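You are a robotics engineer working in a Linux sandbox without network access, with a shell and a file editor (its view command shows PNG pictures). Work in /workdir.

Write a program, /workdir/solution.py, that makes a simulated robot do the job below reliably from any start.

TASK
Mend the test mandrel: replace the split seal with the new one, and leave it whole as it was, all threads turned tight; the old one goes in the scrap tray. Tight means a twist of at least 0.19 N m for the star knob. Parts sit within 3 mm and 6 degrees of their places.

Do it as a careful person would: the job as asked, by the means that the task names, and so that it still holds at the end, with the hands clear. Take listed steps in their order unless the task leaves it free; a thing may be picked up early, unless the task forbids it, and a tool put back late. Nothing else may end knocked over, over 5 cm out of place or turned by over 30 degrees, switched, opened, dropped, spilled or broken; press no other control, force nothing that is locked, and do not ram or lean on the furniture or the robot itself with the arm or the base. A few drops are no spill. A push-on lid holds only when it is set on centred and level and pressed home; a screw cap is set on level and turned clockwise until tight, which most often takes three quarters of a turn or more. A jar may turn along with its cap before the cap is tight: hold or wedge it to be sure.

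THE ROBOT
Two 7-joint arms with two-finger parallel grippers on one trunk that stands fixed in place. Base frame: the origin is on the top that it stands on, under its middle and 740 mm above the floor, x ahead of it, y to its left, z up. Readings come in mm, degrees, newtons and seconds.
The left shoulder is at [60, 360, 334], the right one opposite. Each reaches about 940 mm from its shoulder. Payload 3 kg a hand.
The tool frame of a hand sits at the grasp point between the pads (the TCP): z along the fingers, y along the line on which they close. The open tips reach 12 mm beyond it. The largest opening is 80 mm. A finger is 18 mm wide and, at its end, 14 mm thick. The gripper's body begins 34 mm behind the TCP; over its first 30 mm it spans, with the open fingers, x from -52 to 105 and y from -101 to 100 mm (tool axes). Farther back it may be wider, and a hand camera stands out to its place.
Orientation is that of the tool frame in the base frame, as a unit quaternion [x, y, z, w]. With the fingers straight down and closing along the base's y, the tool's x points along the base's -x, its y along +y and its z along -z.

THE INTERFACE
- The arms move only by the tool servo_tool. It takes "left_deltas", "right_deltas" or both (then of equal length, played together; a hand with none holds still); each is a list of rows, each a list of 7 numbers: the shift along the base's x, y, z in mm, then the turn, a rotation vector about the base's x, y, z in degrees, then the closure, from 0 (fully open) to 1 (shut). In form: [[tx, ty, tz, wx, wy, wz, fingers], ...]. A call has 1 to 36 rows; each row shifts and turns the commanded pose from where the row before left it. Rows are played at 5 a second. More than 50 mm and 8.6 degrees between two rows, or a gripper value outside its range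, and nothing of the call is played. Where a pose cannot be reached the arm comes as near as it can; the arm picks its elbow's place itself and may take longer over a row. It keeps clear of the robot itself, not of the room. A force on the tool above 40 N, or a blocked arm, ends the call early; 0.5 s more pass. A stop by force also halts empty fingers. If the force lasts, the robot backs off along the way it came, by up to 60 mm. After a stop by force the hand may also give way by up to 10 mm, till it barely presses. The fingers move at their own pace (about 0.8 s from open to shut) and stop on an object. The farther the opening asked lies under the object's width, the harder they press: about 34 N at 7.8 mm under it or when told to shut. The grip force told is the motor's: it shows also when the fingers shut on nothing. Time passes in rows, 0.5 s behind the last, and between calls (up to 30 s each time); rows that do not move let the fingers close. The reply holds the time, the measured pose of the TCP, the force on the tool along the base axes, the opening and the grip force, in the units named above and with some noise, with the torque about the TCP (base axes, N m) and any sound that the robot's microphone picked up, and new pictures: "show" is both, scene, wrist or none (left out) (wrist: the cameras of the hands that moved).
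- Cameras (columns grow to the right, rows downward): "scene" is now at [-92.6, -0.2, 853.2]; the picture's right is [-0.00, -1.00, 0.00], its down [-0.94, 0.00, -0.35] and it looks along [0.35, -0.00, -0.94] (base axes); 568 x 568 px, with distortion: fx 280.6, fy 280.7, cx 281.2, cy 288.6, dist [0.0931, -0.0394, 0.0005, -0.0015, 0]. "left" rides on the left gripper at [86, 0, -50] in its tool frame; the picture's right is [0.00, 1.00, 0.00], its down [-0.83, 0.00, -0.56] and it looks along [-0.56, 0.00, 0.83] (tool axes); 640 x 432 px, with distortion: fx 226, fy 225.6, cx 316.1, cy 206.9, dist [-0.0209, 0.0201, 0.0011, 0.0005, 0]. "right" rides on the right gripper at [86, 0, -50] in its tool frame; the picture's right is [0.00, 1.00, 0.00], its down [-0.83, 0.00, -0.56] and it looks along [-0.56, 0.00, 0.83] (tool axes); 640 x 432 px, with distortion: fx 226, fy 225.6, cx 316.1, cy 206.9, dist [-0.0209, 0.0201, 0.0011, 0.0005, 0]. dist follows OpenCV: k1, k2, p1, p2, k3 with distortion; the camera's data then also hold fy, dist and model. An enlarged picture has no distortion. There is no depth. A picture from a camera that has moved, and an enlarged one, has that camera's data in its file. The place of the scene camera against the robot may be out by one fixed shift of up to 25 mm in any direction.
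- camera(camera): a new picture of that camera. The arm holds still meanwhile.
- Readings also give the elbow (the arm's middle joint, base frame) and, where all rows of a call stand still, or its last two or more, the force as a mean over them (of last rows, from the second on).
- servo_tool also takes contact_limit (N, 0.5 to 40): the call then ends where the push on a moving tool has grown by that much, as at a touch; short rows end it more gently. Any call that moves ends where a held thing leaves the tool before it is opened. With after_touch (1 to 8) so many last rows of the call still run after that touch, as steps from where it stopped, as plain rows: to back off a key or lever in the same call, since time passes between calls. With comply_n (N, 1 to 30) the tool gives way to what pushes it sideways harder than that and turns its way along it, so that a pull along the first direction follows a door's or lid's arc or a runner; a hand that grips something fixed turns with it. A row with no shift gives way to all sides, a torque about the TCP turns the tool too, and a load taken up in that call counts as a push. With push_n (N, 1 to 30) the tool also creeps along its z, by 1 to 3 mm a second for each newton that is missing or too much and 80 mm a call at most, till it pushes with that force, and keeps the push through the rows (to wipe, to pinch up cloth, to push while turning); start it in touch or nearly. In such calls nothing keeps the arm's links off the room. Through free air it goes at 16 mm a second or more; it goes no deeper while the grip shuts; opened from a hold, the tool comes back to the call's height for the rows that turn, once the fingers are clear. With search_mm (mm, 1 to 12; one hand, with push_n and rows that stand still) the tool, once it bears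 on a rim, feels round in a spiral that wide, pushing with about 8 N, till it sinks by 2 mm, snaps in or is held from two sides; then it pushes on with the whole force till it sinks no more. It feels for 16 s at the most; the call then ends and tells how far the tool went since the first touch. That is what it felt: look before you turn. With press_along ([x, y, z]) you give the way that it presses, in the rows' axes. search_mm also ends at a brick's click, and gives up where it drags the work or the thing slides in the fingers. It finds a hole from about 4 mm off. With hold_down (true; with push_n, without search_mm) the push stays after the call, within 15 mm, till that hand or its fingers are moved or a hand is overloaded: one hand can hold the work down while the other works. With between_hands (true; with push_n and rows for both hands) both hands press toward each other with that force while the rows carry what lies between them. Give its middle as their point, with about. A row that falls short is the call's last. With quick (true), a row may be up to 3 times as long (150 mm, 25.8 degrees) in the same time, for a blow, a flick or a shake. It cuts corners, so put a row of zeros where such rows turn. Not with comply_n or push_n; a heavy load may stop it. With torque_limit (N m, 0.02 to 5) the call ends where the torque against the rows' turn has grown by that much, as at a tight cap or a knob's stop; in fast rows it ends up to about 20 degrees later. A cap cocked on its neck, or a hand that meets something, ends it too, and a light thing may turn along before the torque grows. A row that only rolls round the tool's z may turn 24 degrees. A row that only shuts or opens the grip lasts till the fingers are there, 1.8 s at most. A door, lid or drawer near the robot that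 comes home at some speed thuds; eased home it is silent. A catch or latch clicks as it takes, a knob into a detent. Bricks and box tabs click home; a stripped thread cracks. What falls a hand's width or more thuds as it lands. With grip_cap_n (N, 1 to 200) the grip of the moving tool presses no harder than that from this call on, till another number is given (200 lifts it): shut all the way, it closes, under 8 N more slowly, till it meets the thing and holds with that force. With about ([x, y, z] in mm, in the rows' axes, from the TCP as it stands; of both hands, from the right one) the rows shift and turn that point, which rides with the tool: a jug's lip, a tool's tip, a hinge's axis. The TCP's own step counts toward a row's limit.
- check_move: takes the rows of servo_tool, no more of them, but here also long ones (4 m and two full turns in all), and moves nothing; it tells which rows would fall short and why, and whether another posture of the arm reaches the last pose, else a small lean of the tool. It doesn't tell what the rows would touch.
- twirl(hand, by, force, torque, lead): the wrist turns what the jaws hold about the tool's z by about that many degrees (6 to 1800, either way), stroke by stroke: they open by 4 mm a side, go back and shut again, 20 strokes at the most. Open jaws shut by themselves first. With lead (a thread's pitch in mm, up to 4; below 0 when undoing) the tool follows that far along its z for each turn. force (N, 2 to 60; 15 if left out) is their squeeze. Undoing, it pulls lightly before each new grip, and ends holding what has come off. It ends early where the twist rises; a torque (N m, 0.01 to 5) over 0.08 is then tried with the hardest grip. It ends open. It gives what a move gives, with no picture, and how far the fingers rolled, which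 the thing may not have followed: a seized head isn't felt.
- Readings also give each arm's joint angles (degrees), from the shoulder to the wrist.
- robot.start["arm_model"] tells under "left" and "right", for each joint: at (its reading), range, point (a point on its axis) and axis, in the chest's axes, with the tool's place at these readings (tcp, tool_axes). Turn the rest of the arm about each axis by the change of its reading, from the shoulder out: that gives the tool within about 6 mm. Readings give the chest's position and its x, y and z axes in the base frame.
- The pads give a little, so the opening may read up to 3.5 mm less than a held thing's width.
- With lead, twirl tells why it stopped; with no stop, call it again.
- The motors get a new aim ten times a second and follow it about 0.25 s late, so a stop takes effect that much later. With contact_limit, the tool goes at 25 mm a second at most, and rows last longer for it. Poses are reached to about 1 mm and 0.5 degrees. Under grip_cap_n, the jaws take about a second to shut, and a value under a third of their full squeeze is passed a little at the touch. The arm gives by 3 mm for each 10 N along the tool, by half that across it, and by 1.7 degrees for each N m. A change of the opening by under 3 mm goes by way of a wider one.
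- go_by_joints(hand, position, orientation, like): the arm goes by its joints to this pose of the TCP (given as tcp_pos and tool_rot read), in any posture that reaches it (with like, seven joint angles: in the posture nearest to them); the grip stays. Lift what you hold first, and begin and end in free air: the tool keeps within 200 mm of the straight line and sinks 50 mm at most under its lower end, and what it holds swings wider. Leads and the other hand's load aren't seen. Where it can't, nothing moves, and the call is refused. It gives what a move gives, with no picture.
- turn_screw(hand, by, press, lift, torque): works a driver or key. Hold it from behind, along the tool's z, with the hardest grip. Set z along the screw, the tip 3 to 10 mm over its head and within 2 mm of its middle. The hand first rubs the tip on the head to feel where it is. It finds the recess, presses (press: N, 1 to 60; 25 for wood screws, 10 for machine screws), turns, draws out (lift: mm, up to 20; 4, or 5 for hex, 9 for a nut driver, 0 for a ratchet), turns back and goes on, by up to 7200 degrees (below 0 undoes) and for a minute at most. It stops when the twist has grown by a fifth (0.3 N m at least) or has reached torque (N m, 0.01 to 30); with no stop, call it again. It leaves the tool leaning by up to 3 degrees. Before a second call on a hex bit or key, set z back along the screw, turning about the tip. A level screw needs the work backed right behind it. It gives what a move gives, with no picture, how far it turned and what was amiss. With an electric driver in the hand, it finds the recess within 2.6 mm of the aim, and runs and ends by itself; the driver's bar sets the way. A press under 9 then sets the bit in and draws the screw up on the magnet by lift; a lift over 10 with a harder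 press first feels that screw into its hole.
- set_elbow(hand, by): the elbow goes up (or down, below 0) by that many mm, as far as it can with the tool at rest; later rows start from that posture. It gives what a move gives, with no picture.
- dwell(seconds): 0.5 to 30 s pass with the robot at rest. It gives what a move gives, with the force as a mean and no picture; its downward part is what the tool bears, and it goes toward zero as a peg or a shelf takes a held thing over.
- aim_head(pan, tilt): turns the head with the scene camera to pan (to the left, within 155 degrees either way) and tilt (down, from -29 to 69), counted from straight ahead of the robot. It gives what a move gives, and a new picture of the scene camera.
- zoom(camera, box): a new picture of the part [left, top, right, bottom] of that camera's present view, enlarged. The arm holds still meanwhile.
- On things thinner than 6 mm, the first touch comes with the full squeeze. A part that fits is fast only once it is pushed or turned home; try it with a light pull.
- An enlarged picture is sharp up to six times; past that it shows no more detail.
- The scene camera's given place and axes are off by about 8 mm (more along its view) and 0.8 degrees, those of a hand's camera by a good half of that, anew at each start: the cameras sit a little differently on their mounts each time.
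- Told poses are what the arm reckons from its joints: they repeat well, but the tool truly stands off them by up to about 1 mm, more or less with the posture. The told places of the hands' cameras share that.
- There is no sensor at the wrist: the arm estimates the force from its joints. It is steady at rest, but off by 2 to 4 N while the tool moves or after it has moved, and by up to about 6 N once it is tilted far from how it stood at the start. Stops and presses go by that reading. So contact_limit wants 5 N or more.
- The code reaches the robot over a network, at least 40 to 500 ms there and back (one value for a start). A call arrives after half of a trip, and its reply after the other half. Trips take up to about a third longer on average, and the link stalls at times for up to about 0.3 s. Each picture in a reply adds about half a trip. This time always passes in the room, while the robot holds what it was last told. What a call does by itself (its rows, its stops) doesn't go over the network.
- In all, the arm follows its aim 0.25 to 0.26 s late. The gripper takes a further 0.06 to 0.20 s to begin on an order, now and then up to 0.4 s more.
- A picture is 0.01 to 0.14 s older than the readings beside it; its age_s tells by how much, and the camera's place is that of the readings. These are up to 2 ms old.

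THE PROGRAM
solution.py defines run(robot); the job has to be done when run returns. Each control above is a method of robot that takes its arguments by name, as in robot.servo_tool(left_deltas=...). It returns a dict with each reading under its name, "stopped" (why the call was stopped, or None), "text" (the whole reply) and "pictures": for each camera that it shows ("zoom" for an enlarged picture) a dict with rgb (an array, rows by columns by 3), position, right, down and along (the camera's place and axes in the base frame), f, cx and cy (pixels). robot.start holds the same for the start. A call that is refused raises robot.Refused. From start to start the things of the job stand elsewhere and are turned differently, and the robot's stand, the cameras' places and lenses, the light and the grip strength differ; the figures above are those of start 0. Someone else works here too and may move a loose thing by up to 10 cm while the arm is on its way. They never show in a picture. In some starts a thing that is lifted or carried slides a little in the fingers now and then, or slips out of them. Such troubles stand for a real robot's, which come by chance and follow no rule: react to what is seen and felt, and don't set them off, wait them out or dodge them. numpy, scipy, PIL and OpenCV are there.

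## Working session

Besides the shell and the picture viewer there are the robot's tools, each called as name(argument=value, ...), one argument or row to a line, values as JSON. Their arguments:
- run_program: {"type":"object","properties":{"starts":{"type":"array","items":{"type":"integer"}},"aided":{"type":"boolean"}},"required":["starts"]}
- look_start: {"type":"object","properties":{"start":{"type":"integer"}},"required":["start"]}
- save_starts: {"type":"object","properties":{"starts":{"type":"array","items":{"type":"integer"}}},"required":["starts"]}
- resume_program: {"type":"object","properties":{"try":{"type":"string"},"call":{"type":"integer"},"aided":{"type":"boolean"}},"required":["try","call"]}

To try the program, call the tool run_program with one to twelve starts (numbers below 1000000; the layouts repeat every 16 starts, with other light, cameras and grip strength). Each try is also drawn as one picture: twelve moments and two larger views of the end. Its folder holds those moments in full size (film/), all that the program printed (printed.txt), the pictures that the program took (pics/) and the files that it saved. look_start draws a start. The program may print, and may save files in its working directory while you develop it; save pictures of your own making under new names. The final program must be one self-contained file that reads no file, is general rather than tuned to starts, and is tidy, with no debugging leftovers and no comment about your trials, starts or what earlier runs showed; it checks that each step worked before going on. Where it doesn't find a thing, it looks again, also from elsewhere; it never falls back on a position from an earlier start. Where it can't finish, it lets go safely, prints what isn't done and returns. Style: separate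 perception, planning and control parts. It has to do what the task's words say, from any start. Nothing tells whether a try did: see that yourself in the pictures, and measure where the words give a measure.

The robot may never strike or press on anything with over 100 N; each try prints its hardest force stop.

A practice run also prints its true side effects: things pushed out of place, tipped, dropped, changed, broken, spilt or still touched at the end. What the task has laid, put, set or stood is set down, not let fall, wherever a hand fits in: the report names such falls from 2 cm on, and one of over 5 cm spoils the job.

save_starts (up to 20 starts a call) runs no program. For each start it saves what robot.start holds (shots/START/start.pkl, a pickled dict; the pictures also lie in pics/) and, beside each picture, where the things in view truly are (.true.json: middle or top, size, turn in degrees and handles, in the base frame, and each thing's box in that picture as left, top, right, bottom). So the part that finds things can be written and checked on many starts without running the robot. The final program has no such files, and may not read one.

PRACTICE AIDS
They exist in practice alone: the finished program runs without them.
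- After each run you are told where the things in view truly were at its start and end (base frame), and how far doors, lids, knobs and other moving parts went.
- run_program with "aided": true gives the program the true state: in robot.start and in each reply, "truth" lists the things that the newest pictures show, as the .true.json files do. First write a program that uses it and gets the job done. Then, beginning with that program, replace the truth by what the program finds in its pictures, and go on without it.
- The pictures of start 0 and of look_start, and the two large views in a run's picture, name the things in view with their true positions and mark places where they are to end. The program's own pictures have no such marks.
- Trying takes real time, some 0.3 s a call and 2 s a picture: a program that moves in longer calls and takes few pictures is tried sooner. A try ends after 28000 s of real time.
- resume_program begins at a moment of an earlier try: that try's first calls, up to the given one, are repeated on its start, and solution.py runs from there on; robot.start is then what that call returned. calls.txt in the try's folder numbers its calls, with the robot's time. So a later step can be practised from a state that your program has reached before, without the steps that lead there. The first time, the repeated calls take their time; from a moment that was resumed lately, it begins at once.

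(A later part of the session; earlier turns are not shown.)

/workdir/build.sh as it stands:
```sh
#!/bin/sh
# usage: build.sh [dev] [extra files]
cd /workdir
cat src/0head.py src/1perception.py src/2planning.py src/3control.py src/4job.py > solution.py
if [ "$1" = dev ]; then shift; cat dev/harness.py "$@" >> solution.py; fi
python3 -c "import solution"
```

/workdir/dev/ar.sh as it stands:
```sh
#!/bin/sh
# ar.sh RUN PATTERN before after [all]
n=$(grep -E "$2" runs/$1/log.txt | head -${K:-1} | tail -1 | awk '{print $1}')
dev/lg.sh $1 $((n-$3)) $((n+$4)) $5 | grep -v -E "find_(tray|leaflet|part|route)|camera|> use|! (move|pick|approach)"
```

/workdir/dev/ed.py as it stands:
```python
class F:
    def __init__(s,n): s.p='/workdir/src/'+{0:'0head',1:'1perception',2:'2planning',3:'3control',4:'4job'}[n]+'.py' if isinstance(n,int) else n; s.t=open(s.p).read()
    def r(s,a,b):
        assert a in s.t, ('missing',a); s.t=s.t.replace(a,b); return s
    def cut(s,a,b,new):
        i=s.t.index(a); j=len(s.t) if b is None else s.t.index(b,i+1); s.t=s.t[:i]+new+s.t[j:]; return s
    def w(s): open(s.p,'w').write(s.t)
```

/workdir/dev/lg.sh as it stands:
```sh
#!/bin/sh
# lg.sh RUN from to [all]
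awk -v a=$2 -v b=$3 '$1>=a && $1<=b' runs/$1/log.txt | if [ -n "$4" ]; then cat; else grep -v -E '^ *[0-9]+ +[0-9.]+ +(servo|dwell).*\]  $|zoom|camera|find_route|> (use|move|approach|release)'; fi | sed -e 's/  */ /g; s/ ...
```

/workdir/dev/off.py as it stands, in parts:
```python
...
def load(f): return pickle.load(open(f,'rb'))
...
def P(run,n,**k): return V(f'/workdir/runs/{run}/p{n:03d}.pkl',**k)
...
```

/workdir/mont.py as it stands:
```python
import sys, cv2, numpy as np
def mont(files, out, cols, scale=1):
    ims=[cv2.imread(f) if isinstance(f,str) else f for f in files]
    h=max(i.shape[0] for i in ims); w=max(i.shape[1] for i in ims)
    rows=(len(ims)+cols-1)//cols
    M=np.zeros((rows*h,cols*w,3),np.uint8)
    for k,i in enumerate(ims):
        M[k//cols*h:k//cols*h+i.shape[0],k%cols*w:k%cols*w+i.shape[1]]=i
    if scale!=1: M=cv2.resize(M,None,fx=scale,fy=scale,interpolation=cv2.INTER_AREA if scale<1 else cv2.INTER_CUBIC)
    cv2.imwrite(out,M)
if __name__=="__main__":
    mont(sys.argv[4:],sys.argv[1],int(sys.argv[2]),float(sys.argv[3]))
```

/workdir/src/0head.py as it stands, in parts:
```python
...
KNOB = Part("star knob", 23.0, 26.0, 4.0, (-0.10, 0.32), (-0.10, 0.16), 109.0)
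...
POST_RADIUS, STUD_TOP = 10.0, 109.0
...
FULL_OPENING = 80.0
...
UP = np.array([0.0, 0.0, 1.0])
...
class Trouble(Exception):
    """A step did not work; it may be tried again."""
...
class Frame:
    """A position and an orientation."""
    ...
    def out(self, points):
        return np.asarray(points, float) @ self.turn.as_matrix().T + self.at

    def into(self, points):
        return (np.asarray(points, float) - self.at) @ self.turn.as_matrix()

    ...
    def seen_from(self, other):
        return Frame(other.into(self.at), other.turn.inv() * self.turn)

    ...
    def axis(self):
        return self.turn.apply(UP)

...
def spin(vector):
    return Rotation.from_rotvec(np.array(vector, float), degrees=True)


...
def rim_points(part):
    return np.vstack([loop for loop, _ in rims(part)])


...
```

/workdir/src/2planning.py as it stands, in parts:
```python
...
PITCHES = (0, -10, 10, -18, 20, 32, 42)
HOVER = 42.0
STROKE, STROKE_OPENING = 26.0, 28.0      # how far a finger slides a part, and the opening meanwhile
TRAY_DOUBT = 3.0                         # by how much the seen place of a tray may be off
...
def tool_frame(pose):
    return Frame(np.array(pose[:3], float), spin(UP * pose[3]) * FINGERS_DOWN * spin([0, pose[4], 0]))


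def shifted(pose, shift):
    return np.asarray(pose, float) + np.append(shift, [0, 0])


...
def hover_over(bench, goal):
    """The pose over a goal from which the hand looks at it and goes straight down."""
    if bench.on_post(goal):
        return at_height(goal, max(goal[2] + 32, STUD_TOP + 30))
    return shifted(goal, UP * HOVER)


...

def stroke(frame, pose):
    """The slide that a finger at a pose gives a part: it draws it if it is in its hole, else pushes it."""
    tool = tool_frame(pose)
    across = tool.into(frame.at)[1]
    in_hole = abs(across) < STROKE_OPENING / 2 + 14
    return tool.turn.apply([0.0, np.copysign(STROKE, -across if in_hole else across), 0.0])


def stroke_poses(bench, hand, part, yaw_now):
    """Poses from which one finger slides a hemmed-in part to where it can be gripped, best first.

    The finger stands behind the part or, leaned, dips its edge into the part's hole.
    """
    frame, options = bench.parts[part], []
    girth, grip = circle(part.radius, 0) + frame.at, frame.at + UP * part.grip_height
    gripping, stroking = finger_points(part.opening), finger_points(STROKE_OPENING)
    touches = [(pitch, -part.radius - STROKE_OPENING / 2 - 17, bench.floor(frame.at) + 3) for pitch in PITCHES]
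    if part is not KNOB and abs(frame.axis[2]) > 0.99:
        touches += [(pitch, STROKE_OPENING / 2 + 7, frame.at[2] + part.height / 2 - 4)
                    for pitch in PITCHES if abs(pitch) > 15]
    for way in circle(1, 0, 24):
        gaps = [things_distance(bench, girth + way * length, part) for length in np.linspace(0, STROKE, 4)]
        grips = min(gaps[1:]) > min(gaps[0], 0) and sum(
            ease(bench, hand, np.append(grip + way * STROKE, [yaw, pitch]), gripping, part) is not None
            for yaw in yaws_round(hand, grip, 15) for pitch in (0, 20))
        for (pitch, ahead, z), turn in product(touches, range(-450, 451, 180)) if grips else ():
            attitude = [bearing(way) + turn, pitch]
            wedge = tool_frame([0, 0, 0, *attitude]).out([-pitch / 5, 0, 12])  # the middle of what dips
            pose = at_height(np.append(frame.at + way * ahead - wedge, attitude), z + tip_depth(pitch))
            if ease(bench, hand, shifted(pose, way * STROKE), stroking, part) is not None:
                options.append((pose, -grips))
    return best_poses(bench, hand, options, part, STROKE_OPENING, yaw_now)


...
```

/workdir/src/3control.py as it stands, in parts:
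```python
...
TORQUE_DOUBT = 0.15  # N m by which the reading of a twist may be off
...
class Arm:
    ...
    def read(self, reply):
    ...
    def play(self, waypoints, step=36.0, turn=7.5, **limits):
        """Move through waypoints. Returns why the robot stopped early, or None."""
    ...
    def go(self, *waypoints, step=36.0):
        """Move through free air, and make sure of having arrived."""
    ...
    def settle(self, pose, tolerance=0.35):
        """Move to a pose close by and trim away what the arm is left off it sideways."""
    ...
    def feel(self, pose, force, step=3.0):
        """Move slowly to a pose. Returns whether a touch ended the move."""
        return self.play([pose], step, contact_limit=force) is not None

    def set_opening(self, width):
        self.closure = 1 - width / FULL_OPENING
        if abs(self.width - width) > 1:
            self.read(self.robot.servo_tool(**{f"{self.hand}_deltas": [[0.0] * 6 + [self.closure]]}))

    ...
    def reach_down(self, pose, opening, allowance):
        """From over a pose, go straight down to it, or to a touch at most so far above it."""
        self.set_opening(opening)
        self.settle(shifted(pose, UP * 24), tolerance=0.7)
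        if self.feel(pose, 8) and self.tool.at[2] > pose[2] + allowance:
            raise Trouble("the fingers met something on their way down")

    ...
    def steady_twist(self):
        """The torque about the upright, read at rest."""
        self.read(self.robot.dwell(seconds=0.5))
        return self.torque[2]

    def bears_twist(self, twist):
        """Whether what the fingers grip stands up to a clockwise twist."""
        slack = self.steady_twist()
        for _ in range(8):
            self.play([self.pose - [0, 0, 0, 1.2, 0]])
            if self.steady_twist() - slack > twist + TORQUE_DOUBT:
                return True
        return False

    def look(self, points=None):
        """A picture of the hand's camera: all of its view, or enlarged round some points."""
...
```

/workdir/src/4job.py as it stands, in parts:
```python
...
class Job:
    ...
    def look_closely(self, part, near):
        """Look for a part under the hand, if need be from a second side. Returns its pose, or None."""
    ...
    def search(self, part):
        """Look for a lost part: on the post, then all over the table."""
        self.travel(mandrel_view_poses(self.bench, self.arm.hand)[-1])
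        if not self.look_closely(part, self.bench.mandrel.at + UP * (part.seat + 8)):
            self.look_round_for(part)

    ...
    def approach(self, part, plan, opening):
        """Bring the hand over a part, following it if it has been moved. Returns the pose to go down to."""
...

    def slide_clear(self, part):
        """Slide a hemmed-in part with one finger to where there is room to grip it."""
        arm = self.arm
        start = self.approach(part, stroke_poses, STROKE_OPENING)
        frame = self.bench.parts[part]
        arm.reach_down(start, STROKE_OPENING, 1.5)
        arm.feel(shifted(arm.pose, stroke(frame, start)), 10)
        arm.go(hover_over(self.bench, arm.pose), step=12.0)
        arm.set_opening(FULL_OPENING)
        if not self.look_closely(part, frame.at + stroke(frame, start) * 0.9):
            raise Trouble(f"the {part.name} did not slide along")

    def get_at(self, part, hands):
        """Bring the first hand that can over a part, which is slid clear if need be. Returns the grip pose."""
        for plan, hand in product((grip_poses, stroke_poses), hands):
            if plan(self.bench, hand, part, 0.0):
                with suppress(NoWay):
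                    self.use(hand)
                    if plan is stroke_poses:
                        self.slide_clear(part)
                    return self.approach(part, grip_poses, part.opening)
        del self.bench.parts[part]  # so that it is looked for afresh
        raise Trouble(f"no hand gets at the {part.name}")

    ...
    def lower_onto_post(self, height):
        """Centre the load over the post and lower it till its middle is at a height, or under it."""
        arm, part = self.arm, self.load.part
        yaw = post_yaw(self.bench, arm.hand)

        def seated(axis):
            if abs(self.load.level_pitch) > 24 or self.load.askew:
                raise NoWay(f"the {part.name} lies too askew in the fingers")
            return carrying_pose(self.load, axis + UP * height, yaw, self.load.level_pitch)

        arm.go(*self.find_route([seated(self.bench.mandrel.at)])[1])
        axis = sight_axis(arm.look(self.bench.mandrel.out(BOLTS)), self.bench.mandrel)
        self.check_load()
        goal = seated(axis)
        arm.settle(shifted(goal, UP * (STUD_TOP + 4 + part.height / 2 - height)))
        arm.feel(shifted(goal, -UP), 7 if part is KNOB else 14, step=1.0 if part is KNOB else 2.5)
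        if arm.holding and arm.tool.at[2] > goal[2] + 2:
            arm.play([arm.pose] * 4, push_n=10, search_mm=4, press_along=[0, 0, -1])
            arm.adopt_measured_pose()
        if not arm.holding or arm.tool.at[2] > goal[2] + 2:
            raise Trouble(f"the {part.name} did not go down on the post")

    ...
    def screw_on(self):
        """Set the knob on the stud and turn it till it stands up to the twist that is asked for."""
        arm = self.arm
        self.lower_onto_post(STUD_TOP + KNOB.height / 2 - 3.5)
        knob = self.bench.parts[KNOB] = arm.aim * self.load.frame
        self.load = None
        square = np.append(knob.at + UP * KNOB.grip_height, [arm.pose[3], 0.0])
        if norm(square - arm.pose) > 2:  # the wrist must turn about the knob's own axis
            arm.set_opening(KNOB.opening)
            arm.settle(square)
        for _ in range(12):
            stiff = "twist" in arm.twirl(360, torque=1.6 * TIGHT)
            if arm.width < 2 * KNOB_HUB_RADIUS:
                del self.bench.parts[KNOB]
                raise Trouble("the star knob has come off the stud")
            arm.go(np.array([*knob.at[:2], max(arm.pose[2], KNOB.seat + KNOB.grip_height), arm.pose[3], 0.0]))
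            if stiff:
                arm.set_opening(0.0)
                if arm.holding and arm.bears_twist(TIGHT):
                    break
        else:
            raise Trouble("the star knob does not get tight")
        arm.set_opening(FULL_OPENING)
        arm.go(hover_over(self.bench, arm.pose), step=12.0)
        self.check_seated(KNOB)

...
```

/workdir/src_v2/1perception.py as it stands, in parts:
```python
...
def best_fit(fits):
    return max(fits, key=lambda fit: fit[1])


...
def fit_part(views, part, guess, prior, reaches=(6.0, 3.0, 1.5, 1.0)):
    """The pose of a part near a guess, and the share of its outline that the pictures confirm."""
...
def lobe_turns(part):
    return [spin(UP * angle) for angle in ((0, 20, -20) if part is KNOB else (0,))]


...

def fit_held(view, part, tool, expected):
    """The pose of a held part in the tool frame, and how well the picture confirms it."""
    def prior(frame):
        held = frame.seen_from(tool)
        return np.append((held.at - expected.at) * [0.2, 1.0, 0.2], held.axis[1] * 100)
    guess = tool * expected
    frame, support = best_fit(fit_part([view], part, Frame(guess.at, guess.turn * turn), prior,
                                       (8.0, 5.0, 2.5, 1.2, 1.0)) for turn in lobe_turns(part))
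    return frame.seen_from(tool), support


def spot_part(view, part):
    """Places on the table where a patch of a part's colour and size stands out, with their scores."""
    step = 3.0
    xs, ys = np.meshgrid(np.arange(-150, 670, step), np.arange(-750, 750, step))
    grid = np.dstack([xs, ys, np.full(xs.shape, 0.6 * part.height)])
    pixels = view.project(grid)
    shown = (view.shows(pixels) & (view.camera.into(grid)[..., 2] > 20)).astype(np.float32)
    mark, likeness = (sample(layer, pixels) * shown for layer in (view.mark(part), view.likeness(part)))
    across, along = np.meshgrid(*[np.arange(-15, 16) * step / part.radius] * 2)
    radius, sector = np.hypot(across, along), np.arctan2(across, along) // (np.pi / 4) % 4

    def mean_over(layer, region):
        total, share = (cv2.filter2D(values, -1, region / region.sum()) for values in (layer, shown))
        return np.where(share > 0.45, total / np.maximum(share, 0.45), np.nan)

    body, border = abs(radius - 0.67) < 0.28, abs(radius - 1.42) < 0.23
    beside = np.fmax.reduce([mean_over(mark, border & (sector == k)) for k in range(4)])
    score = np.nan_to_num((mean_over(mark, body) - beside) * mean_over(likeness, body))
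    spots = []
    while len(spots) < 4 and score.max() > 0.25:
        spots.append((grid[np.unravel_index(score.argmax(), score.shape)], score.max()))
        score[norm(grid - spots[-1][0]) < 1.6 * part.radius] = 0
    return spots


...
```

```bash
cd /workdir; echo 11; W=220 dev/ar.sh 024_start11 "did not go down" 9 22 all; echo 30; W=200 dev/ar.sh 024_start30 "did not come" 5 1 all; grep "find_tray (True)" runs/024_start17/log.txt | grep -v None | cut -c1-90 | uniq -f5 | head -20
```

```text
11
 189 503.4 = sight_axis () [195.8 -20.4 0. ] 
 190 503.4 = fit_held (star knob) (<[-3.2 0.9 3. ] tilt 176.2 head -38>, 0.41) world <[193.6 -18.4 148.5] tilt 6.5 head -23> TRUE [195.0, -20.0, 133.0] tilt 0
 191 505.2 servo r 3 [195.2 -20.2 134.2] [118.1 10.3 -0. ] F [-3.5 -5.9 19.5] Tz -0.04 w 45.2 34.1 q [52 -5 19 158 -11 34 -38] 
 192 505.9 servo r 1 [195.1 -19.8 129. ] [118.3 10.2 0.1] F [-9.4 -4.2 21.3] Tz -0.12 w 45.0 33.7 q [52 -4 19 158 -12 33 -38] 
 193 506.7 servo r 1 [195.1 -19.8 128.7] [118.3 10.2 0.1] F [-9. -4. 21.] Tz -0.14 w 44.8 33.7 q [52 -4 19 158 -12 33 -38] 
 194 507.5 servo r 1 [195.1 -19.8 128.5] [118.3 10.1 -0. ] F [-11.8 -2. 20.9] Tz -0.14 w 44.8 33.4 q [52 -4 19 158 -12 33 -38] 
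 195 508.3 servo r 1 [195.2 -20. 128.3] [118.3 10.1 -0. ] F [-13.1 0.4 20.1] Tz -0.18 w 44.8 33.3 q [51 -4 19 158 -12 33 -38] 
 196 509.1 servo r 1 [195.3 -20. 128.1] [118.3 10.1 -0. ] F [-13.4 0.6 19.1] Tz -0.21 w 44.8 33.1 q [51 -4 19 158 -12 33 -38] 
 197 510.9 servo r 9 {'cl': 7} [195.4 -20.5 126.1] [118.3 10. -0.1] F [-1.2 -0.4 0.4] Tz 0.09 w 44.8 32.8 q [51 -3 19 158 -12 32 -38] stopped in row 6 (right hand): TOUCH
 198 516.1 servo r 4 {'push_n': 10, 'search_mm': 4, 'press_along': [0, 0, -1]} [195.4 -20.5 126.1] [117.8 10. -0.1] F [-0.3 -0.1 0.4] Tz -0.08 w 44.8 33.6 q [51 -3 19 158 -12 32 -37] stopped in row 4 (right hand): it san
 198 516.1 ! lower_onto_post the star knob did not go down on the post
 198 516.1 ! screw_on the star knob did not go down on the post
 198 516.1 > back_off ()
 199 517.2 dwell r 0 {'seconds': 0.5} [195.4 -20.5 126.1] [117.8 10. -0.1] F [-0.5 0. -0.2] Tz -0.08 w 44.8 33.3 q [51 -3 19 158 -12 32 -37] 
 200 518.6 servo r 4 [195.1 -20.8 158.1] [117.9 10. -0. ] F [1.1 -0.9 -1.5] Tz -0.06 w 44.8 32.8 q [52 -9 19 158 -7 38 -42] 
 200 518.6 > move (star knob, method)
 200 518.6 > screw_on ()
 200 518.6 > lower_onto_post (118.50)
 202 519.9 servo r 3 [195.5 -20.5 152.8] [118.4 9.9 -0. ] F [1.3 -0.4 -0.2] Tz 0.0 w 44.8 32.8 q [52 -8 19 158 -8 37 -41] 
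 203 519.9 = sight_axis () [195.6 -20.3 0. ] 
 204 519.9 = fit_held (star knob) (<[-2. -0. 9.5] tilt 170.2 head -69>, 0.94) world <[195.4 -20.2 143.1] tilt 0.2 head 7> TRUE [195.0, -20.0, 143.0] tilt 0
 205 521.4 servo r 2 [195.6 -20.4 135.8] [118.4 9.5 -0. ] F [-0.3 -0.3 0. ] Tz 0.09 w 44.8 33.0 q [51 -5 19 158 -10 34 -40] 
 206 523.9 servo r 9 {'cl': 7} [195.8 -20.9 127.6] [118.4 9.5 0.1] F [-0.5 0. -0.5] Tz 0.0 w 44.8 33.0 q [51 -4 19 158 -11 32 -39] stopped in row 9 (right hand): TOUCH
 207 524.9 servo r 1 [195.8 -20.9 127.6] [118.4 9.5 0.1] F [0.1 1. 0.3] Tz 0.03 w 52.8 0.1 q [51 -4 19 158 -11 32 -39] 
 208 525.9 servo r 2 [195.1 -19.7 122. ] [118.4 0.3 -0.2] F [1.3 0.1 -0.1] Tz -0.1 w 52.8 0.1 q [52 -4 17 162 2 22 -52] 
 209 526.7 servo r 1 [195.7 -20.8 122. ] [118.4 0.4 -0.2] F [1.5 -0.1 0.1] Tz -0.13 w 52.8 0.1 q [52 -4 17 162 2 22 -52] 
 210 557.4 twirl r 0 {'by': 360, 'force': 25, 'lead': 1.5, 'torque': 0.30400000000000005} [195.4 -20.1 120. ] [118.5 0.7 0.3] F [0.7 0.1 -1.1] Tz 0.0 w 68.0 0.0 q [46 -4 23 162 3 22 -52] ['fingers rolled: 360.0']
 211 558.1 servo r 1 [195.4 -20.2 120.1] [118.5 0.1 -0.2] F [1. 0.5 -1.2] Tz -0.04 w 68.0 0.1 q [47 -4 23 162 4 21 -53] 
 212 579.5 twirl r 0 {'by': 360, 'force': 25, 'lead': 1.5, 'torque': 0.30400000000000005} [194.9 -19.3 118. ] [-62.1 -0.2 -0.1] F [0.7 -1.2 -0.2] Tz -0.06 w 67.5 0.0 q [8 -7 64 162 16 22 119] ['fingers rolled: 360.0']
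 213 580.3 servo r 1 [195.9 -20.4 118.3] [-62.1 0.3 0.3] F [0.4 -0.1 -0.3] Tz -0.01 w 67.5 0.0 q [9 -7 64 162 18 21 118] 
 214 610.8 twirl r 0 {'by': 360, 'force': 25, 'lead': 1.5, 'torque': 0.30400000000000005} [195.2 -18.7 117.2] [-62.3 0.5 0.4] F [0.8 -0.2 -1.4] Tz 0.06 w 67.2 0.1 q [7 -7 65 162 17 21 118] ['fingers rolled: 360.0']
 215 611.5 servo r 1 [195.5 -21.1 117. ] [-62.3 0. -0.2] F [0.9 0.1 -1.1] Tz 0.05 w 67.2 0.1 q [7 -7 65 162 17 22 118] 
 216 642.2 twirl r 0 {'by': 360, 'force': 25, 'lead': 1.5, 'torque': 0.30400000000000005} [194.8 -19.2 114.8] [-62.3 0.2 0.1] F [1.2 0. 0. ] Tz -0.17 w 67.2 0.0 q [3 -7 70 162 18 21 118] ['fingers rolled: 360.0']
 217 643.0 servo r 1 [195.3 -20.1 115. ] [-62.3 0.2 0.1] F [1.1 -0.2 0.1] Tz -0.18 w 67.2 0.1 q [3 -7 70 162 18 21 118] 
 218 673.8 twirl r 0 {'by': 360, 'force': 25, 'lead': 1.5, 'torque': 0.30400000000000005} [194.8 -19.4 113.6] [-59.3 0.1 -0.1] F [0.7 -0.8 -0.7] Tz -0.02 w 67.2 0.0 q [8 -5 63 162 13 20 119] ['fingers rolled: 360.0']
 219 674.6 servo r 1 [195.4 -20.5 113.7] [-59.3 0.1 -0.1] F [0.8 -0.1 -0.4] Tz -0.1 w 67.2 0.0 q [8 -5 63 162 13 20 118] 
 220 705.6 twirl r 0 {'by': 360, 'force': 25, 'lead': 1.5, 'torque': 0.30400000000000005} [195.1 -21.4 111.8] [-57.8 0. 0. ] F [-0.2 -0.3 0. ] Tz 0.02 w 67.2 0.1 q [10 -4 61 162 11 20 118] ['fingers rolled: 360.0']
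30
 176 480.2 servo r 8 {'cl': 8} [190.7 160.5 16.5] [-144.4 -18.1 -0.1] F [0.1 1.9 -1.9] Tz 0.2 w 53.0 0.0 q [69 36 5 116 12 42 -153] 
 177 482.0 servo r 1 [190.7 160.5 16.7] [-144.4 -18. -0.1] F [-0.1 2. -1.7] Tz 0.16 w 45.2 38.8 q [69 36 5 116 12 42 -153] 
 178 484.6 servo r 9 {'cl': 22} [190.8 160.2 54.5] [-144.3 -18.1 -0.2] F [-0.2 1. -1.2] Tz -0.05 w 0.0 27.3 q [68 31 6 118 11 46 -152] stopped in row 9 (right hand): the held thing left the tool; the 
 178 484.6 > release ()
 179 486.2 servo r 1 [190.7 160.2 54.5] [-144.3 -18.1 -0.2] F [-0.3 0.7 -1.1] Tz -0.05 w 52.8 0.1 q [68 31 6 118 11 46 -152] 
 180 487.7 servo r 4 [190.4 159.9 96.5] [-144.4 -17.9 -0.2] F [-1.1 -0.5 -2.2] Tz -0.15 w 52.8 0.0 q [67 26 6 119 11 50 -150] 
 181 489.1 servo r 1 [190.5 159.8 96.3] [-144.4 -18. -0.2] F [-1.2 -0.5 -2.1] Tz -0.11 w 80.0 0.1 q [67 26 6 119 11 50 -150] 
 181 489.1 > back_off ()
 182 490.4 dwell r 0 {'seconds': 0.5} [190.4 159.9 96.3] [-144.4 -18. -0.2] F [-1.1 -0.8 -2. ] Tz -0.12 w 80.0 0.0 q [67 26 6 119 11 50 -150] 
   7   10.6 = find_tray (True) <[ 195.6 -173.8    0. ] tilt 0.0 head 1> 
  22   32.8 = find_tray (True) <[ 194.2 -172.     0. ] tilt 0.0 head 0> 
  58  282.8 = find_tray (True) <[ 191.  -184.6    0. ] tilt 0.0 head -5> 
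 130  384.4 = find_tray (True) <[ 192.2 -183.4    0. ] tilt 0.0 head -5> 
 244  742.0 = find_tray (True) <[ 191.  -184.6    0. ] tilt 0.0 head -5> 
```

```bash
cd /workdir; echo 8; grep -n -E "stopped" runs/024_start8/log.txt | grep -v "as much as" | sed 's/  */ /g' | cut -c1-330; grep -i -E "force|stop" runs/024_start8/calls.txt | head; echo 24; W=330 dev/lg.sh 024_start24 131 134 all; echo 17;  W=200 dev/ar.sh 024_start17 "left the tool" 6 18; python3 dev/off.py 3 0.8 024_start11 189 190 204
```

```text
8
220: 145 482.3 servo r 9 {'contact_limit': 22} [189.8 191.7 48.9] [-3.3 0. 0. ] F [0.1 0.2 0.8] Tz -0.06 w 0.0 23.6 q [ 91 32 -14 122 15 28 69] stopped in row 9 (right hand): the held thing left the tool; the commanded pose is now the measured one 
407: 272 893.3 servo r 1 [195.1 -20.4 113.2] [89.4 0.1 0.2] F [-2.1 -1.2 5.3] Tz -0.28 w 44.8 29.8 q [ 17 -4 54 162 10 20 -28] stopped in row 1 (right hand): the force on the tool passed its limit at 40 N (the readings are from after the stop); the commanded pose is now the measured one 
24
 131 466.4 zoom {'camera': 'right', 'box': [182, 169, 358, 348]}
 131 466.4 = fit_lying (new seal) (<[189.8 192.6 12. ] tilt 0.0 head -4>, 0.99) TRUE [190.0, 192.0, 12.0] tilt 0
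 131 466.4 > approach (new seal, function, 61.00)
 132 466.4 = find_route (([189.8 192.6 17.7 -3.2 0. ], [189.8 192.6 17.7 11.8 0. ], [189.8 192.6 17.7 26.8 0. ], [189.8 192.6 17.7 -23.2 0. ], [189.8 192.6 18.9 1.8 10. ], [189.8 192.6 17.7 51.8 0. ], [189.8 192.6 17.7 166.8 0. ], [189.8 192.6 17.7 81.8 0. ], [189.8 192.6 18.9 1.8 -10. ], [189.8 192.6 18.9 -23.2 10. ], [189.8 19
 133 471.0 servo r 8 [189.9 192.2 143.6] [-2.6 0. 0.2] F [1.5 0.6 1.2] Tz 0.02 w 79.9 0.1 q [92 20 -16 124 9 37 73] 
 134 471.0 camera {'camera': 'right'}
 134 471.0 = find_leaflet () <[368.7 17.1 0. ] tilt 0.0 head 4> 
 134 471.0 = find_tray (True) None 
 134 471.0 = find_tray (False) <[201. 231.4 0. ] tilt 0.0 head 30> 
 134 471.0 = find_part (new seal) <[189.8 192.2 12. ] tilt 0.0 head 0> TRUE [190.0, 192.0, 12.0] tilt 0
 134 471.0 = find_part (star knob) <[121.2 100.5 13. ] tilt 0.0 head -9> TRUE [120.0, 101.0, 13.0] tilt 0
 134 471.0 = find_part (pressure ring) <[260.2 111.7 7. ] tilt 0.0 head -13> TRUE [260.0, 111.0, 7.0] tilt 0
 134 471.0 = find_part (split seal) None TRUE [198.0, -267.0, 12.0] tilt 0
 134 471.0 ! find_route the right hand finds no way to its goal
 134 471.0 ! approach the right hand finds no way to its goal
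 134 471.0 > use (left)
 134 471.0 > withdraw ()
17
 39 223.5 twirl r 0 {'by': -360, 'force': 25, 'lead': -1.5} [194.8 80.1 120.1] [-55.4 -0.3 0. ] F [-0.8 -1.2 -0.6] Tz -0.04 w 69.6 0.0 q [-6 35 74 141 -55 43 -194] ['fingers rolled: -360.0']
 41 258.1 twirl r 0 {'by': -360, 'force': 25, 'lead': -1.5} [195.4 79.7 126.9] [-55.2 -0.2 0.2] F [0.7 0.9 -0.5] Tz -0.11 w 45.6 22.3 q [-7 36 76 141 -55 44 -194] it has come off its thread and is sti
 43 261.3 > lay_down (function)
 45 264.8 servo r 25 [210.7 25.3 153.3] [-135.4 -0. -0.3] F [1.4 -1.1 0. ] Tz -0.08 w 0.0 28.8 q [-32 19 96 152 -34 35 -132] stopped in row 14 (right hand): the held thing left the tool; the commanded
 45 264.8 ! lay_down the right arm was stopped: stopped in row 14 (right hand): the held thing left the tool; the commanded pose is now the measured one
 45 264.8 > back_off ()
 50 271.2 = fit_on_post (star knob) (<[192.7 81.8 108.9] tilt 0.0 head 11>, 0.19) TRUE [296.0, -104.0, 13.0] tilt 0
 53 274.8 = fit_on_post (star knob) (<[195.4 75.5 108.8] tilt 0.0 head -24>, 0.31) TRUE [296.0, -104.0, 13.0] tilt 0
 59 282.8 = fit_lying (star knob) (<[297.4 -105.5 13. ] tilt 0.0 head 28>, 0.93) TRUE [296.0, -104.0, 13.0] tilt 0
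 59 282.8 > pick (star knob, [195.7 80.2 109. ])
```

View /workdir/pics/m.png

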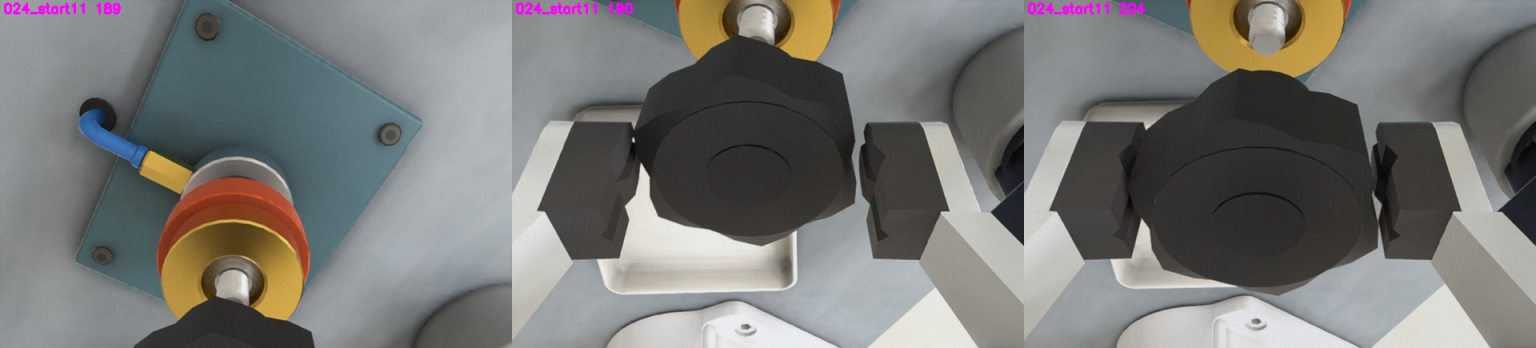

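```bash
cd /workdir; for r in 24 8 11 27; do echo == $r; grep -E "contact_limit': 10|find_tray \(False\) <" -B1 runs/024_start$r/log.txt | grep -E "servo|find_tray \(False\) <" | sed 's/  */ /g; s/\[ /[/g' | awk '$1>100' | cut -c1-130 | head -14; done; W=200 dev/lg.sh 024_start8 262 280 all
```

```text
== 24
 121 450.4 = find_tray (False) <[192. 215.2 0. ] tilt 0.0 head 28> 
 127 460.3 servo r 8 {'contact_limit': 8} [187.1 191.8 29.8] [-29.7 19.8 0.1] F [1.6 -1.3 4. ] Tz 0.12 w 28.1 0.1 q [80 34 -4 121 
 128 463.0 servo r 9 {'contact_limit': 10} [200.8 213.7 30.9] [-29.8 19.9 0.1] F [1.2 -2.2 5.2] Tz -0.15 w 28.4 0.7 q [81 36 -6 11
 134 471.0 = find_tray (False) <[201. 231.4 0. ] tilt 0.0 head 30> 
 144 496.5 = find_tray (False) <[202.2 231.8 0. ] tilt 0.0 head 30> 
 151 508.4 servo l 8 {'contact_limit': 8} [210.1 196.6 29.3] [-75.2 20. -0.6] F [0.9 -1.1 2.5] Tz 0.23 w 28.1 0.0 q [98 10 -41 173
 152 511.3 servo l 9 {'contact_limit': 10} [231.4 201.9 30. ] [-75.2 19.9 -0.6] F [0.1 -0.7 3.6] Tz 0.17 w 27.7 0.1 q [95 11 -43 1
 158 517.8 = find_tray (False) <[217.6 234.8 0. ] tilt 0.0 head 32> 
 170 539.5 = find_tray (False) <[216.4 234.8 0. ] tilt 0.0 head 32> 
 174 545.4 = find_tray (False) <[215.6 235.6 0. ] tilt 0.0 head 32> 
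 185 573.3 = find_tray (False) <[217.2 234.8 0. ] tilt 0.0 head 32> 
 192 584.9 servo r 8 {'contact_limit': 8} [210.6 216.8 30.3] [-0.1 19.9 0.2] F [0.8 -2.2 2. ] Tz -0.02 w 28.4 0.0 q [82 40 -11 108
 193 587.6 servo r 9 {'contact_limit': 10} [210.6 242.7 31. ] [-0.1 19.9 0.1] F [1.2 -2.5 4.5] Tz -0.04 w 28.4 0.1 q [82 43 -11 10
 199 595.2 = find_tray (False) <[218.2 254. 0. ] tilt 0.0 head 32> 
== 8
 124 447.7 = find_tray (False) <[192.2 214.4 0. ] tilt 0.0 head 28> 
 131 459.0 servo r 9 {'contact_limit': 8} [187.9 190.9 29.8] [-29.9 20.2 0.1] F [1.6 0.8 0.4] Tz 0.05 w 28.3 0.0 q [80 34 -4 121 5
 132 461.6 servo r 9 {'contact_limit': 10} [200.5 214. 30.9] [-29.9 20.1 -0. ] F [-0.1 0.5 4.1] Tz -0.16 w 28.3 0.3 q [82 37 -7 11
 138 469.3 = find_tray (False) <[199.2 227.8 0. ] tilt 0.0 head 29> 
 161 508.9 = find_tray (False) <[200.4 227.4 0. ] tilt 0.0 head 29> 
 165 516.5 = find_tray (False) <[199.6 229. 0. ] tilt 0.0 head 29> 
 213 599.4 = find_tray (False) <[201.6 229. 0. ] tilt 0.0 head 29> 
 285 909.3 = find_tray (False) <[200.8 226.6 0. ] tilt 0.0 head 29> 
== 11
 121 410.7 = find_tray (False) <[123.6 177.4 0. ] tilt 0.0 head 28> 
 127 418.6 servo r 9 {'contact_limit': 8} [100.6 173.5 30. ] [59.8 -17.9 0.2] F [0.2 -0.5 1.6] Tz -0.02 w 27.8 0.1 q [94 32 -13 13
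 128 420.9 servo r 9 {'contact_limit': 10} [123.5 160.7 30.6] [59.7 -17.9 0.3] F [-1.2 -0.6 4.5] Tz -0.05 w 27.8 1.1 q [93 31 -16 
 134 426.6 = find_tray (False) <[142.8 167. 0. ] tilt 0.0 head 29> 
 158 460.8 = find_tray (False) <[146.4 168.2 0. ] tilt 0.0 head 30> 
 179 490.2 = find_tray (False) <[145.2 167.8 0. ] tilt 0.0 head 30> 
 233 741.0 = find_tray (False) <[145.6 164.2 0. ] tilt 0.0 head 30> 
== 27
 121 424.3 = find_tray (False) <[123. 176.6 0. ] tilt 0.0 head 28> 
 130 433.4 = find_tray (False) <[123.4 175.8 0. ] tilt 0.0 head 29> 
 135 441.5 servo r 8 {'contact_limit': 8} [102. 177.6 30. ] [75.4 -17.9 -0.2] F [0.4 -0.4 0.3] Tz 0.07 w 28.4 0.0 q [90 32 -10 134
 136 443.9 servo r 9 {'contact_limit': 10} [126.9 171. 31.3] [75.3 -18. -0.1] F [0.3 -0.7 2.5] Tz 0.09 w 28.4 0.6 q [86 32 -9 135 
 142 450.5 = find_tray (False) <[136.8 172.6 0. ] tilt 0.0 head 30> 
 192 523.0 = find_tray (False) <[139.2 172.2 0. ] tilt 0.0 head 30> 
 242 772.4 = find_tray (False) <[138.4 169.4 0. ] tilt 0.0 head 30> 
 262 870.5 servo r 1 [195. -21.5 112.6] [91.8 0.4 -0.1] F [-1.8 0.7 0.6] Tz 0.85 w 44.4 30.3 q [16 -4 54 162 8 20 -29] 
 263 871.8 dwell r 0 {'seconds': 0.5} [195. -21.6 112.7] [91.2 0. -0.2] F [-4.3 -1. 1.3] Tz 0.36 w 44.4 30.1 q [16 -4 54 163 9 20 -29] 
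 264 872.8 servo r 1 [195. -21.7 112.7] [90.6 0.1 -0.1] F [-5.6 -6.5 6.1] Tz 0.83 w 44.4 30.3 q [16 -4 54 162 9 20 -29] 
 265 874.1 dwell r 0 {'seconds': 0.5} [195.3 -21.9 112.6] [90. 0.2 0. ] F [-3.8 -5.5 7.4] Tz 0.51 w 44.8 30.3 q [16 -4 54 162 9 20 -28] 
 266 875.1 servo r 1 [195.2 -22. 112.6] [89.4 0.2 -0. ] F [-2.7 -1.7 2.4] Tz 0.76 w 44.8 29.9 q [16 -4 54 162 9 20 -28] 
 267 876.4 dwell r 0 {'seconds': 0.5} [195.2 -22.2 112.6] [88.7 0.3 -0. ] F [-4.8 -3.1 1.4] Tz 0.34 w 44.8 29.5 q [16 -4 54 162 9 20 -27] 
 268 877.4 servo r 1 [195.2 -22.4 112.6] [88.1 0.4 -0.1] F [-3.6 -1.3 0.2] Tz 0.49 w 44.8 30.0 q [16 -4 54 162 9 20 -26] 
 269 878.7 dwell r 0 {'seconds': 0.5} [195. -22.5 112.6] [87.5 0.4 -0.1] F [-4.8 -2.9 0.2] Tz 0.12 w 45.1 29.8 q [16 -4 55 162 9 20 -26] 
 269 878.7 = bears_twist (0.19) False 
 270 891.1 twirl r 0 {'by': 360, 'force': 25, 'lead': 1.5, 'torque': 0.30400000000000005} [194.9 -23.2 112.4] [89. 0.1 0.1] F [0.2 1. 0. ] Tz -0.08 w 67.9 0.0 q [17 -4 54 163 10 20 -28] the twist at t
 271 892.1 servo r 1 [196.4 -20.5 113.4] [89. 0.1 0.1] F [0.5 1.5 1.4] Tz -0.09 w 67.9 0.0 q [16 -4 54 162 9 20 -27] 
 272 893.3 servo r 1 [195.1 -20.4 113.2] [89.4 0.1 0.2] F [-2.1 -1.2 5.3] Tz -0.28 w 44.8 29.8 q [17 -4 54 162 10 20 -28] stopped in row 1 (right hand): the force on the tool passed its limit at 40 N 
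 273 894.6 dwell r 0 {'seconds': 0.5} [195.1 -20.3 113.1] [89.5 0.2 0.2] F [2.3 0.2 2.5] Tz 0.11 w 44.8 30.1 q [17 -4 54 162 9 20 -28] 
 274 895.7 servo r 1 [195.1 -20.3 113. ] [89.2 0.2 0.2] F [2.9 0.1 2.2] Tz 0.72 w 44.8 29.4 q [17 -4 54 162 9 20 -27] 
 275 897.0 dwell r 0 {'seconds': 0.5} [195.1 -20.4 112.9] [88.9 0.2 0.2] F [-0.7 -0.8 2.6] Tz 0.09 w 44.8 30.6 q [16 -4 54 162 9 20 -27] 
 276 898.1 servo r 1 [195.1 -20.3 112.9] [88.1 0.2 0.1] F [-1.3 -4.3 9.9] Tz 0.55 w 45.1 29.8 q [16 -4 54 162 9 20 -26] 
 277 899.4 dwell r 0 {'seconds': 0.5} [195.1 -20.4 112.8] [87.4 0.2 0.1] F [-1.1 -1. 0. ] Tz 0.25 w 45.1 30.1 q [16 -4 54 162 9 20 -25] 
 278 900.4 servo r 1 [195.1 -20.4 112.9] [86.8 0.3 -0. ] F [-0.3 -1.2 4.4] Tz 0.52 w 45.1 29.7 q [16 -4 54 162 9 20 -25] 
 279 901.8 dwell r 0 {'seconds': 0.5} [195.1 -20.4 112.8] [86.2 0.3 -0. ] F [2.7 -0.4 2. ] Tz 0.68 w 45.1 30.1 q [16 -4 54 162 9 20 -24] 
 279 901.8 = bears_twist (0.19) True 
 280 903.2 servo r 1 [195. -20.3 113.8] [85.7 0.2 0.2] F [1.6 0.3 1.2] Tz -0.06 w 80.1 0.1 q [16 -4 54 162 9 21 -24] 
```

```bash
cd /workdir; python3 - <<'E'
import re,glob
for f in sorted(glob.glob('runs/02[234]*/log.txt')):
    L=open(f).read().split('\n'); out=[]; on=False
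    for l in L:
        if "twirl" in l and "'by': 360" in l and 'twist' in l:
            on=True; m=re.findall(r'\[([^\]]*)\]',l); out.append('|| '+re.search(r'the twist.*',l).group(0)[:230 if f.endswith('024_start8/log.txt') else 0]+' '.join(re.findall(r'[0-9.]+ N m|rolled: [0-9.]+',l)))
        elif on and ('dwell' in l or 'servo' in l):
            m=re.findall(r'\[([^\]]*)\]',l)
            out.append(('(%s@%s)' if 'dwell' in l else '%s')%((re.search(r'Tz (\S+)',l).group(1),m[1].split()[0]) if 'dwell' in l else re.search(r'Tz (\S+)',l).group(1)))
        elif 'bears_twist' in l: on=False; out.append(l.split()[-1])
    if out: print(f[5:16],' '.join(out))
E
```

```text
022_start13 || rolled: 12.0 0.19 0.11 (0.15@98.8) 0.13 (0.13@97.9) 0.17 (0.14@96.5) 0.08 (0.08@95.6) 0.82 (0.83@95.4) True
022_start19 || rolled: 12.0 0.02 0.12 (0.01@100.3) 0.06 (0.06@99.2) 0.06 (0.07@97.9) 0.4 (0.36@97.5) True
022_start2/ || rolled: 2.0 -0.12 -0.12 (-0.11@109.) -0.05 (-0.05@108.) 0.1 (0.05@106.7) 0.04 (0.0@105.7) 0.43 (0.45@105.1) True
022_start21 || rolled: 169.0 0.16 0.08 (0.24@172.5) 0.86 (0.5@172.2) 0.8 (0.84@171.3) True
022_start23 || rolled: 11.0 0.04 0.01 (0.03@105.) 0.48 (0.42@104.8) True
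022_start26 || rolled: 22.0 -0.1 0.12 (0.12@94.9) 0.16 (0.16@94.) -0.17 (-0.14@92.8) 0.3 (0.38@92.3) 0.49 (0.43@91.) 0.34 (0.22@89.7) 0.21 (0.19@88.5) 0.16 (0.15@87.2) 0.14 (0.09@86.) False || rolled: 1.0 -0.03 -0.12 (-0.11@83.5) 0.37 (0.46@83.4) True
022_start30 || rolled: 12.0 -0.04 -0.02 (-0.05@96.) -0.03 (-0.1@94.9) -0.03 (0.0@93.8) -0.06 (-0.04@92.4) 0.29 (0.23@91.9) 0.7 (0.64@91.1) True
023_start15 || rolled: 22.0 -0.07 -0.14 (-0.12@94.2) -0.09 (-0.04@92.9) -0.11 (-0.13@91.9) 0.31 (0.32@91.5) True
023_start2/ || rolled: 168.0 0.16 0.15 (0.2@174.3) 0.83 (0.51@173.8) 0.98 (0.73@172.9) True
023_start22 || rolled: 9.0 0.07 0.11 (0.12@102.4) 0.53 (0.61@102.3) True
023_start29 || rolled: 12.0 -0.1 -0.11 (-0.04@101.3) -0.04 (-0.05@100.3) -0.04 (-0.02@98.9) 0.53 (0.41@98.8) True
023_start9/ || rolled: 11.0 -0.11 -0.05 (-0.03@108.2) 0.44 (0.43@108.1) True
024_start11 || rolled: 22.0 -0.13 -0.09 (-0.09@96.9) 0.34 (0.34@96.8) True
024_start17 || rolled: 22.0 -0.06 -0.11 (-0.1@90.8) 0.09 (0.08@89.7) 0.55 (0.52@89.4) True
024_start24 || rolled: 12.0 -0.1 -0.11 (-0.11@95.2) -0.25 (-0.25@94.2) -0.2 (-0.27@92.9) 0.25 (0.27@92.3) True
024_start27 || rolled: 12.0 0.0 0.06 (-0.03@96.8) 0.05 (0.15@95.8) 0.17 (-0.05@94.5) 0.24 (-0.02@93.5) 0.41 (0.44@92.6) True
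024_start30 || rolled: 2.0 -0.14 -0.11 (-0.14@112.) -0.06 (-0.11@110.7) -0.08 (-0.08@109.7) -0.08 (-0.12@108.2) -0.06 (-0.1@107.2) 0.25 (0.15@106.3) 0.22 (0.13@105.4) 0.42 (0.36@104.4) True
024_start8/ || the twist at the wrist rose to the torque asked for ['fingers rolled: 0.0']rolled: 0.0 0.01 0.1 (0.33@96.) 0.71 (0.11@95.5) 0.86 (0.56@94.6) 0.62 (0.24@93.5) 0.67 (0.19@92.4) 0.85 (0.36@91.2) 0.83 (0.51@90.) 0.76 (0.34@88.7) 0.49 (0.12@87.5) False || the twist at the wrist rose to the torque asked for ['fingers rolled: 0.0']rolled: 0.0 -0.09 -0.28 (0.11@89.5) 0.72 (0.09@88.9) 0.55 (0.25@87.4) 0.52 (0.68@86.2) True
```

```bash
cd /workdir; cat > /tmp/e.py <<'E'
exec(open('dev/ed.py').read())
f=F(1)
f.cut('def fit_held(','def spot_part','''def fit_held(view, part, tool, expected):
    """The pose in the tool frame of a held part, which may have slid, and how well the picture confirms it."""
    def prior(frame):
        held = frame.seen_from(tool)
        return np.append((held.at - expected.at) * [0.1, 1.0, 0.1], held.axis[1] * 100)

    fits = []
    for swivel, sag in product((0, 20, -20), (0, 8, 15)):
        guess = tool * Frame(expected.at + UP * sag, spin([0, swivel, 0]) * expected.turn)
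        fits += [fit_part([view], part, Frame(guess.at, guess.turn * turn), prior, (8.0, 5.0, 2.5, 1.2, 1.0))
                 for turn in lobe_turns(part)]
        frame, support = best_fit(fits)
        if support > 0.88:
            break
    return frame.seen_from(tool), support


''').w()
f=F(3)
f.r('''            if self.steady_twist() - slack > twist + TORQUE_DOUBT:''','''            if (self.torque[2] + self.steady_twist()) / 2 - slack > twist + TORQUE_DOUBT:''').w()
f=F(4)
f.r('''        arm.settle(shifted(goal, UP * (STUD_TOP + 4 + part.height / 2 - height)))
''','''        over_stud = shifted(goal, UP * (STUD_TOP + 4 + part.height / 2 - height))
        if arm.feel(over_stud, 8, step=5.0):
            raise Trouble(f"the {part.name} met the stud too soon")
        arm.settle(over_stud)
''')
f.r('''            if stiff:
                arm.set_opening(0.0)''','''            if stiff:
                arm.settle(arm.pose)
                arm.set_opening(0.0)''')
f.cut('    def slide_clear','    def get_at','''    def slide_clear(self, part):
        """Shift a hemmed-in part with the very fingertips to where there is room to grip it."""
        arm = self.arm
        start = self.approach(part, stroke_poses, STROKE_OPENING)
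        frame = self.bench.parts[part]
        shift = stroke(frame, start)
        arm.reach_down(start, STROKE_OPENING, 2.5)
        if dips_into_hole(frame, start):  # pinched and just lifted, it does not drag a tray along
            arm.set_opening(0.0)
            arm.play([shifted(start, UP * 6), shifted(start, UP * 6 + shift), shifted(start, UP + shift)],
                     step=3.0, contact_limit=12)
            arm.set_opening(STROKE_OPENING)
        else:
            arm.feel(shifted(arm.pose, shift), 10)
        arm.go(hover_over(self.bench, arm.pose), step=12.0)
        arm.set_opening(FULL_OPENING)
        if not self.look_closely(part, frame.at + 0.9 * shift):
            raise Trouble(f"the {part.name} did not come along")

''').w()
f=F(2)
f.cut('def stroke(frame','def stroke_poses','''def dips_into_hole(frame, pose):
    return abs(tool_frame(pose).into(frame.at)[1]) < STROKE_OPENING / 2 + 14


def stroke(frame, pose):
    """The shift that a finger at a pose gives a part: it draws it by its hole, or else pushes it."""
    tool = tool_frame(pose)
    toward_part = tool.turn.apply([0.0, np.sign(tool.into(frame.at)[1]), 0.0])
    return STROKE * (-toward_part if dips_into_hole(frame, pose) else toward_part)


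''')
f.r("STROKE, STROKE_OPENING = 26.0, 28.0 ","STROKE, STROKE_OPENING = 24.0, 25.0 ")
f.r('''frame.at[2] + part.height / 2 - 4)
                    for pitch in PITCHES if abs(pitch) > 15]''','''frame.at[2] + part.height / 2 - 2.5 - abs(pitch) / 10)
                    for pitch in PITCHES if abs(pitch) > 15]''')
f.r("options.append((pose, -grips))","options.append((pose, -grips - abs(pitch) / 2 * (ahead > 0)))")
f.w()
E
python3 /tmp/e.py; ./build.sh dev; python3 - <<'E'
exec(open('/workdir/dev/off.py').read())
v=P('024_start11',190); t=time.time(); f,s=fit_held(v,KNOB,v.tool,v.load.frame); print((v.tool*f).at,(v.tool*f).tilt,s,time.time()-t,v.T['star knob'])
E
for r in 24 11; do grep "pick (new seal" runs/024_start$r/log.txt | head -1; done; python3 dev/mkresume.py 024_start24 118 4; ./build.sh dev dev/res.py
```

```text
[196.02 -20.7  133.3 ] 0.6423768651916489 0.8809523809523809 1.2155601978302002 {'name': 'star knob', 'centre': [195.0, -20.0, 133.0], 'size': [46.0, 46.0, 26.0], 'yaw': 64.0, 'tilt': 0, 'foot_top_z': [120.0, 147.0]}
 111  421.8 > pick (new seal, [195.1 -20.   73. ])
 111  384.4 > pick (new seal, [195.2 -20.5  73. ])
```

```bash
cd /workdir; cat > /tmp/e.py <<'E'
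exec(open('dev/ed.py').read())
F(4).r('''        view = self.arm.look((tool * self.load.frame).out(1.25 * rim_points(part)))
''','''        held = self.load.frame.out(1.25 * rim_points(part))
        view = self.arm.look(tool.out(np.vstack([held, held + UP * 10])))
''').w()
E
python3 /tmp/e.py; ./build.sh dev dev/res.py
```

```text
(no output)
```

resume_program(
  try="024_start24",
  call=118,
  aided=true,
)

```text
start 24: the program ran to its end; ended at 816 s after 110 calls; force stops 0; side effects: none; picture: runs/025_start24/film.png
truly, at the start (base frame, mm): distance sleeve middle [195.0, -20.0, 45.0], turned -90.0 degrees; backing ring middle [195.0, -20.0, 60.0], turned -90.0 degrees; seal middle [177.0, 173.0, 12.0], turned 152.0 degrees; pressure ring middle [195.0, -20.0, 88.0], turned -90.0 degrees; star knob middle [195.0, -20.0, 109.0], turned -90.0 degrees; split seal middle [195.0, -20.0, 73.0], turned -90.0 degrees; scrap top [195.0, -270.0, 4.0], turned -90.0 degrees; mandrel leaflet middle [465.0, 21.0, 133.0], turned -86.0 degrees
truly, at the end (base frame, mm): distance sleeve middle [195.0, -20.0, 45.0], turned -90.0 degrees; backing ring middle [195.0, -20.0, 60.0], turned -89.0 degrees; seal middle [195.0, -20.0, 73.0], turned -88.0 degrees; pressure ring middle [195.0, -20.0, 88.0], turned -65.0 degrees; star knob middle [195.0, -20.0, 109.0], turned -91.0 degrees; split seal middle [198.0, -267.0, 12.0], turned -102.0 degrees; scrap top [195.0, -270.0, 4.0], turned -90.0 degrees; mandrel leaflet middle [465.0, 21.0, 133.0], turned -86.0 degrees
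The mandrel is mended.
calls 110 t 813.9 real 366
```

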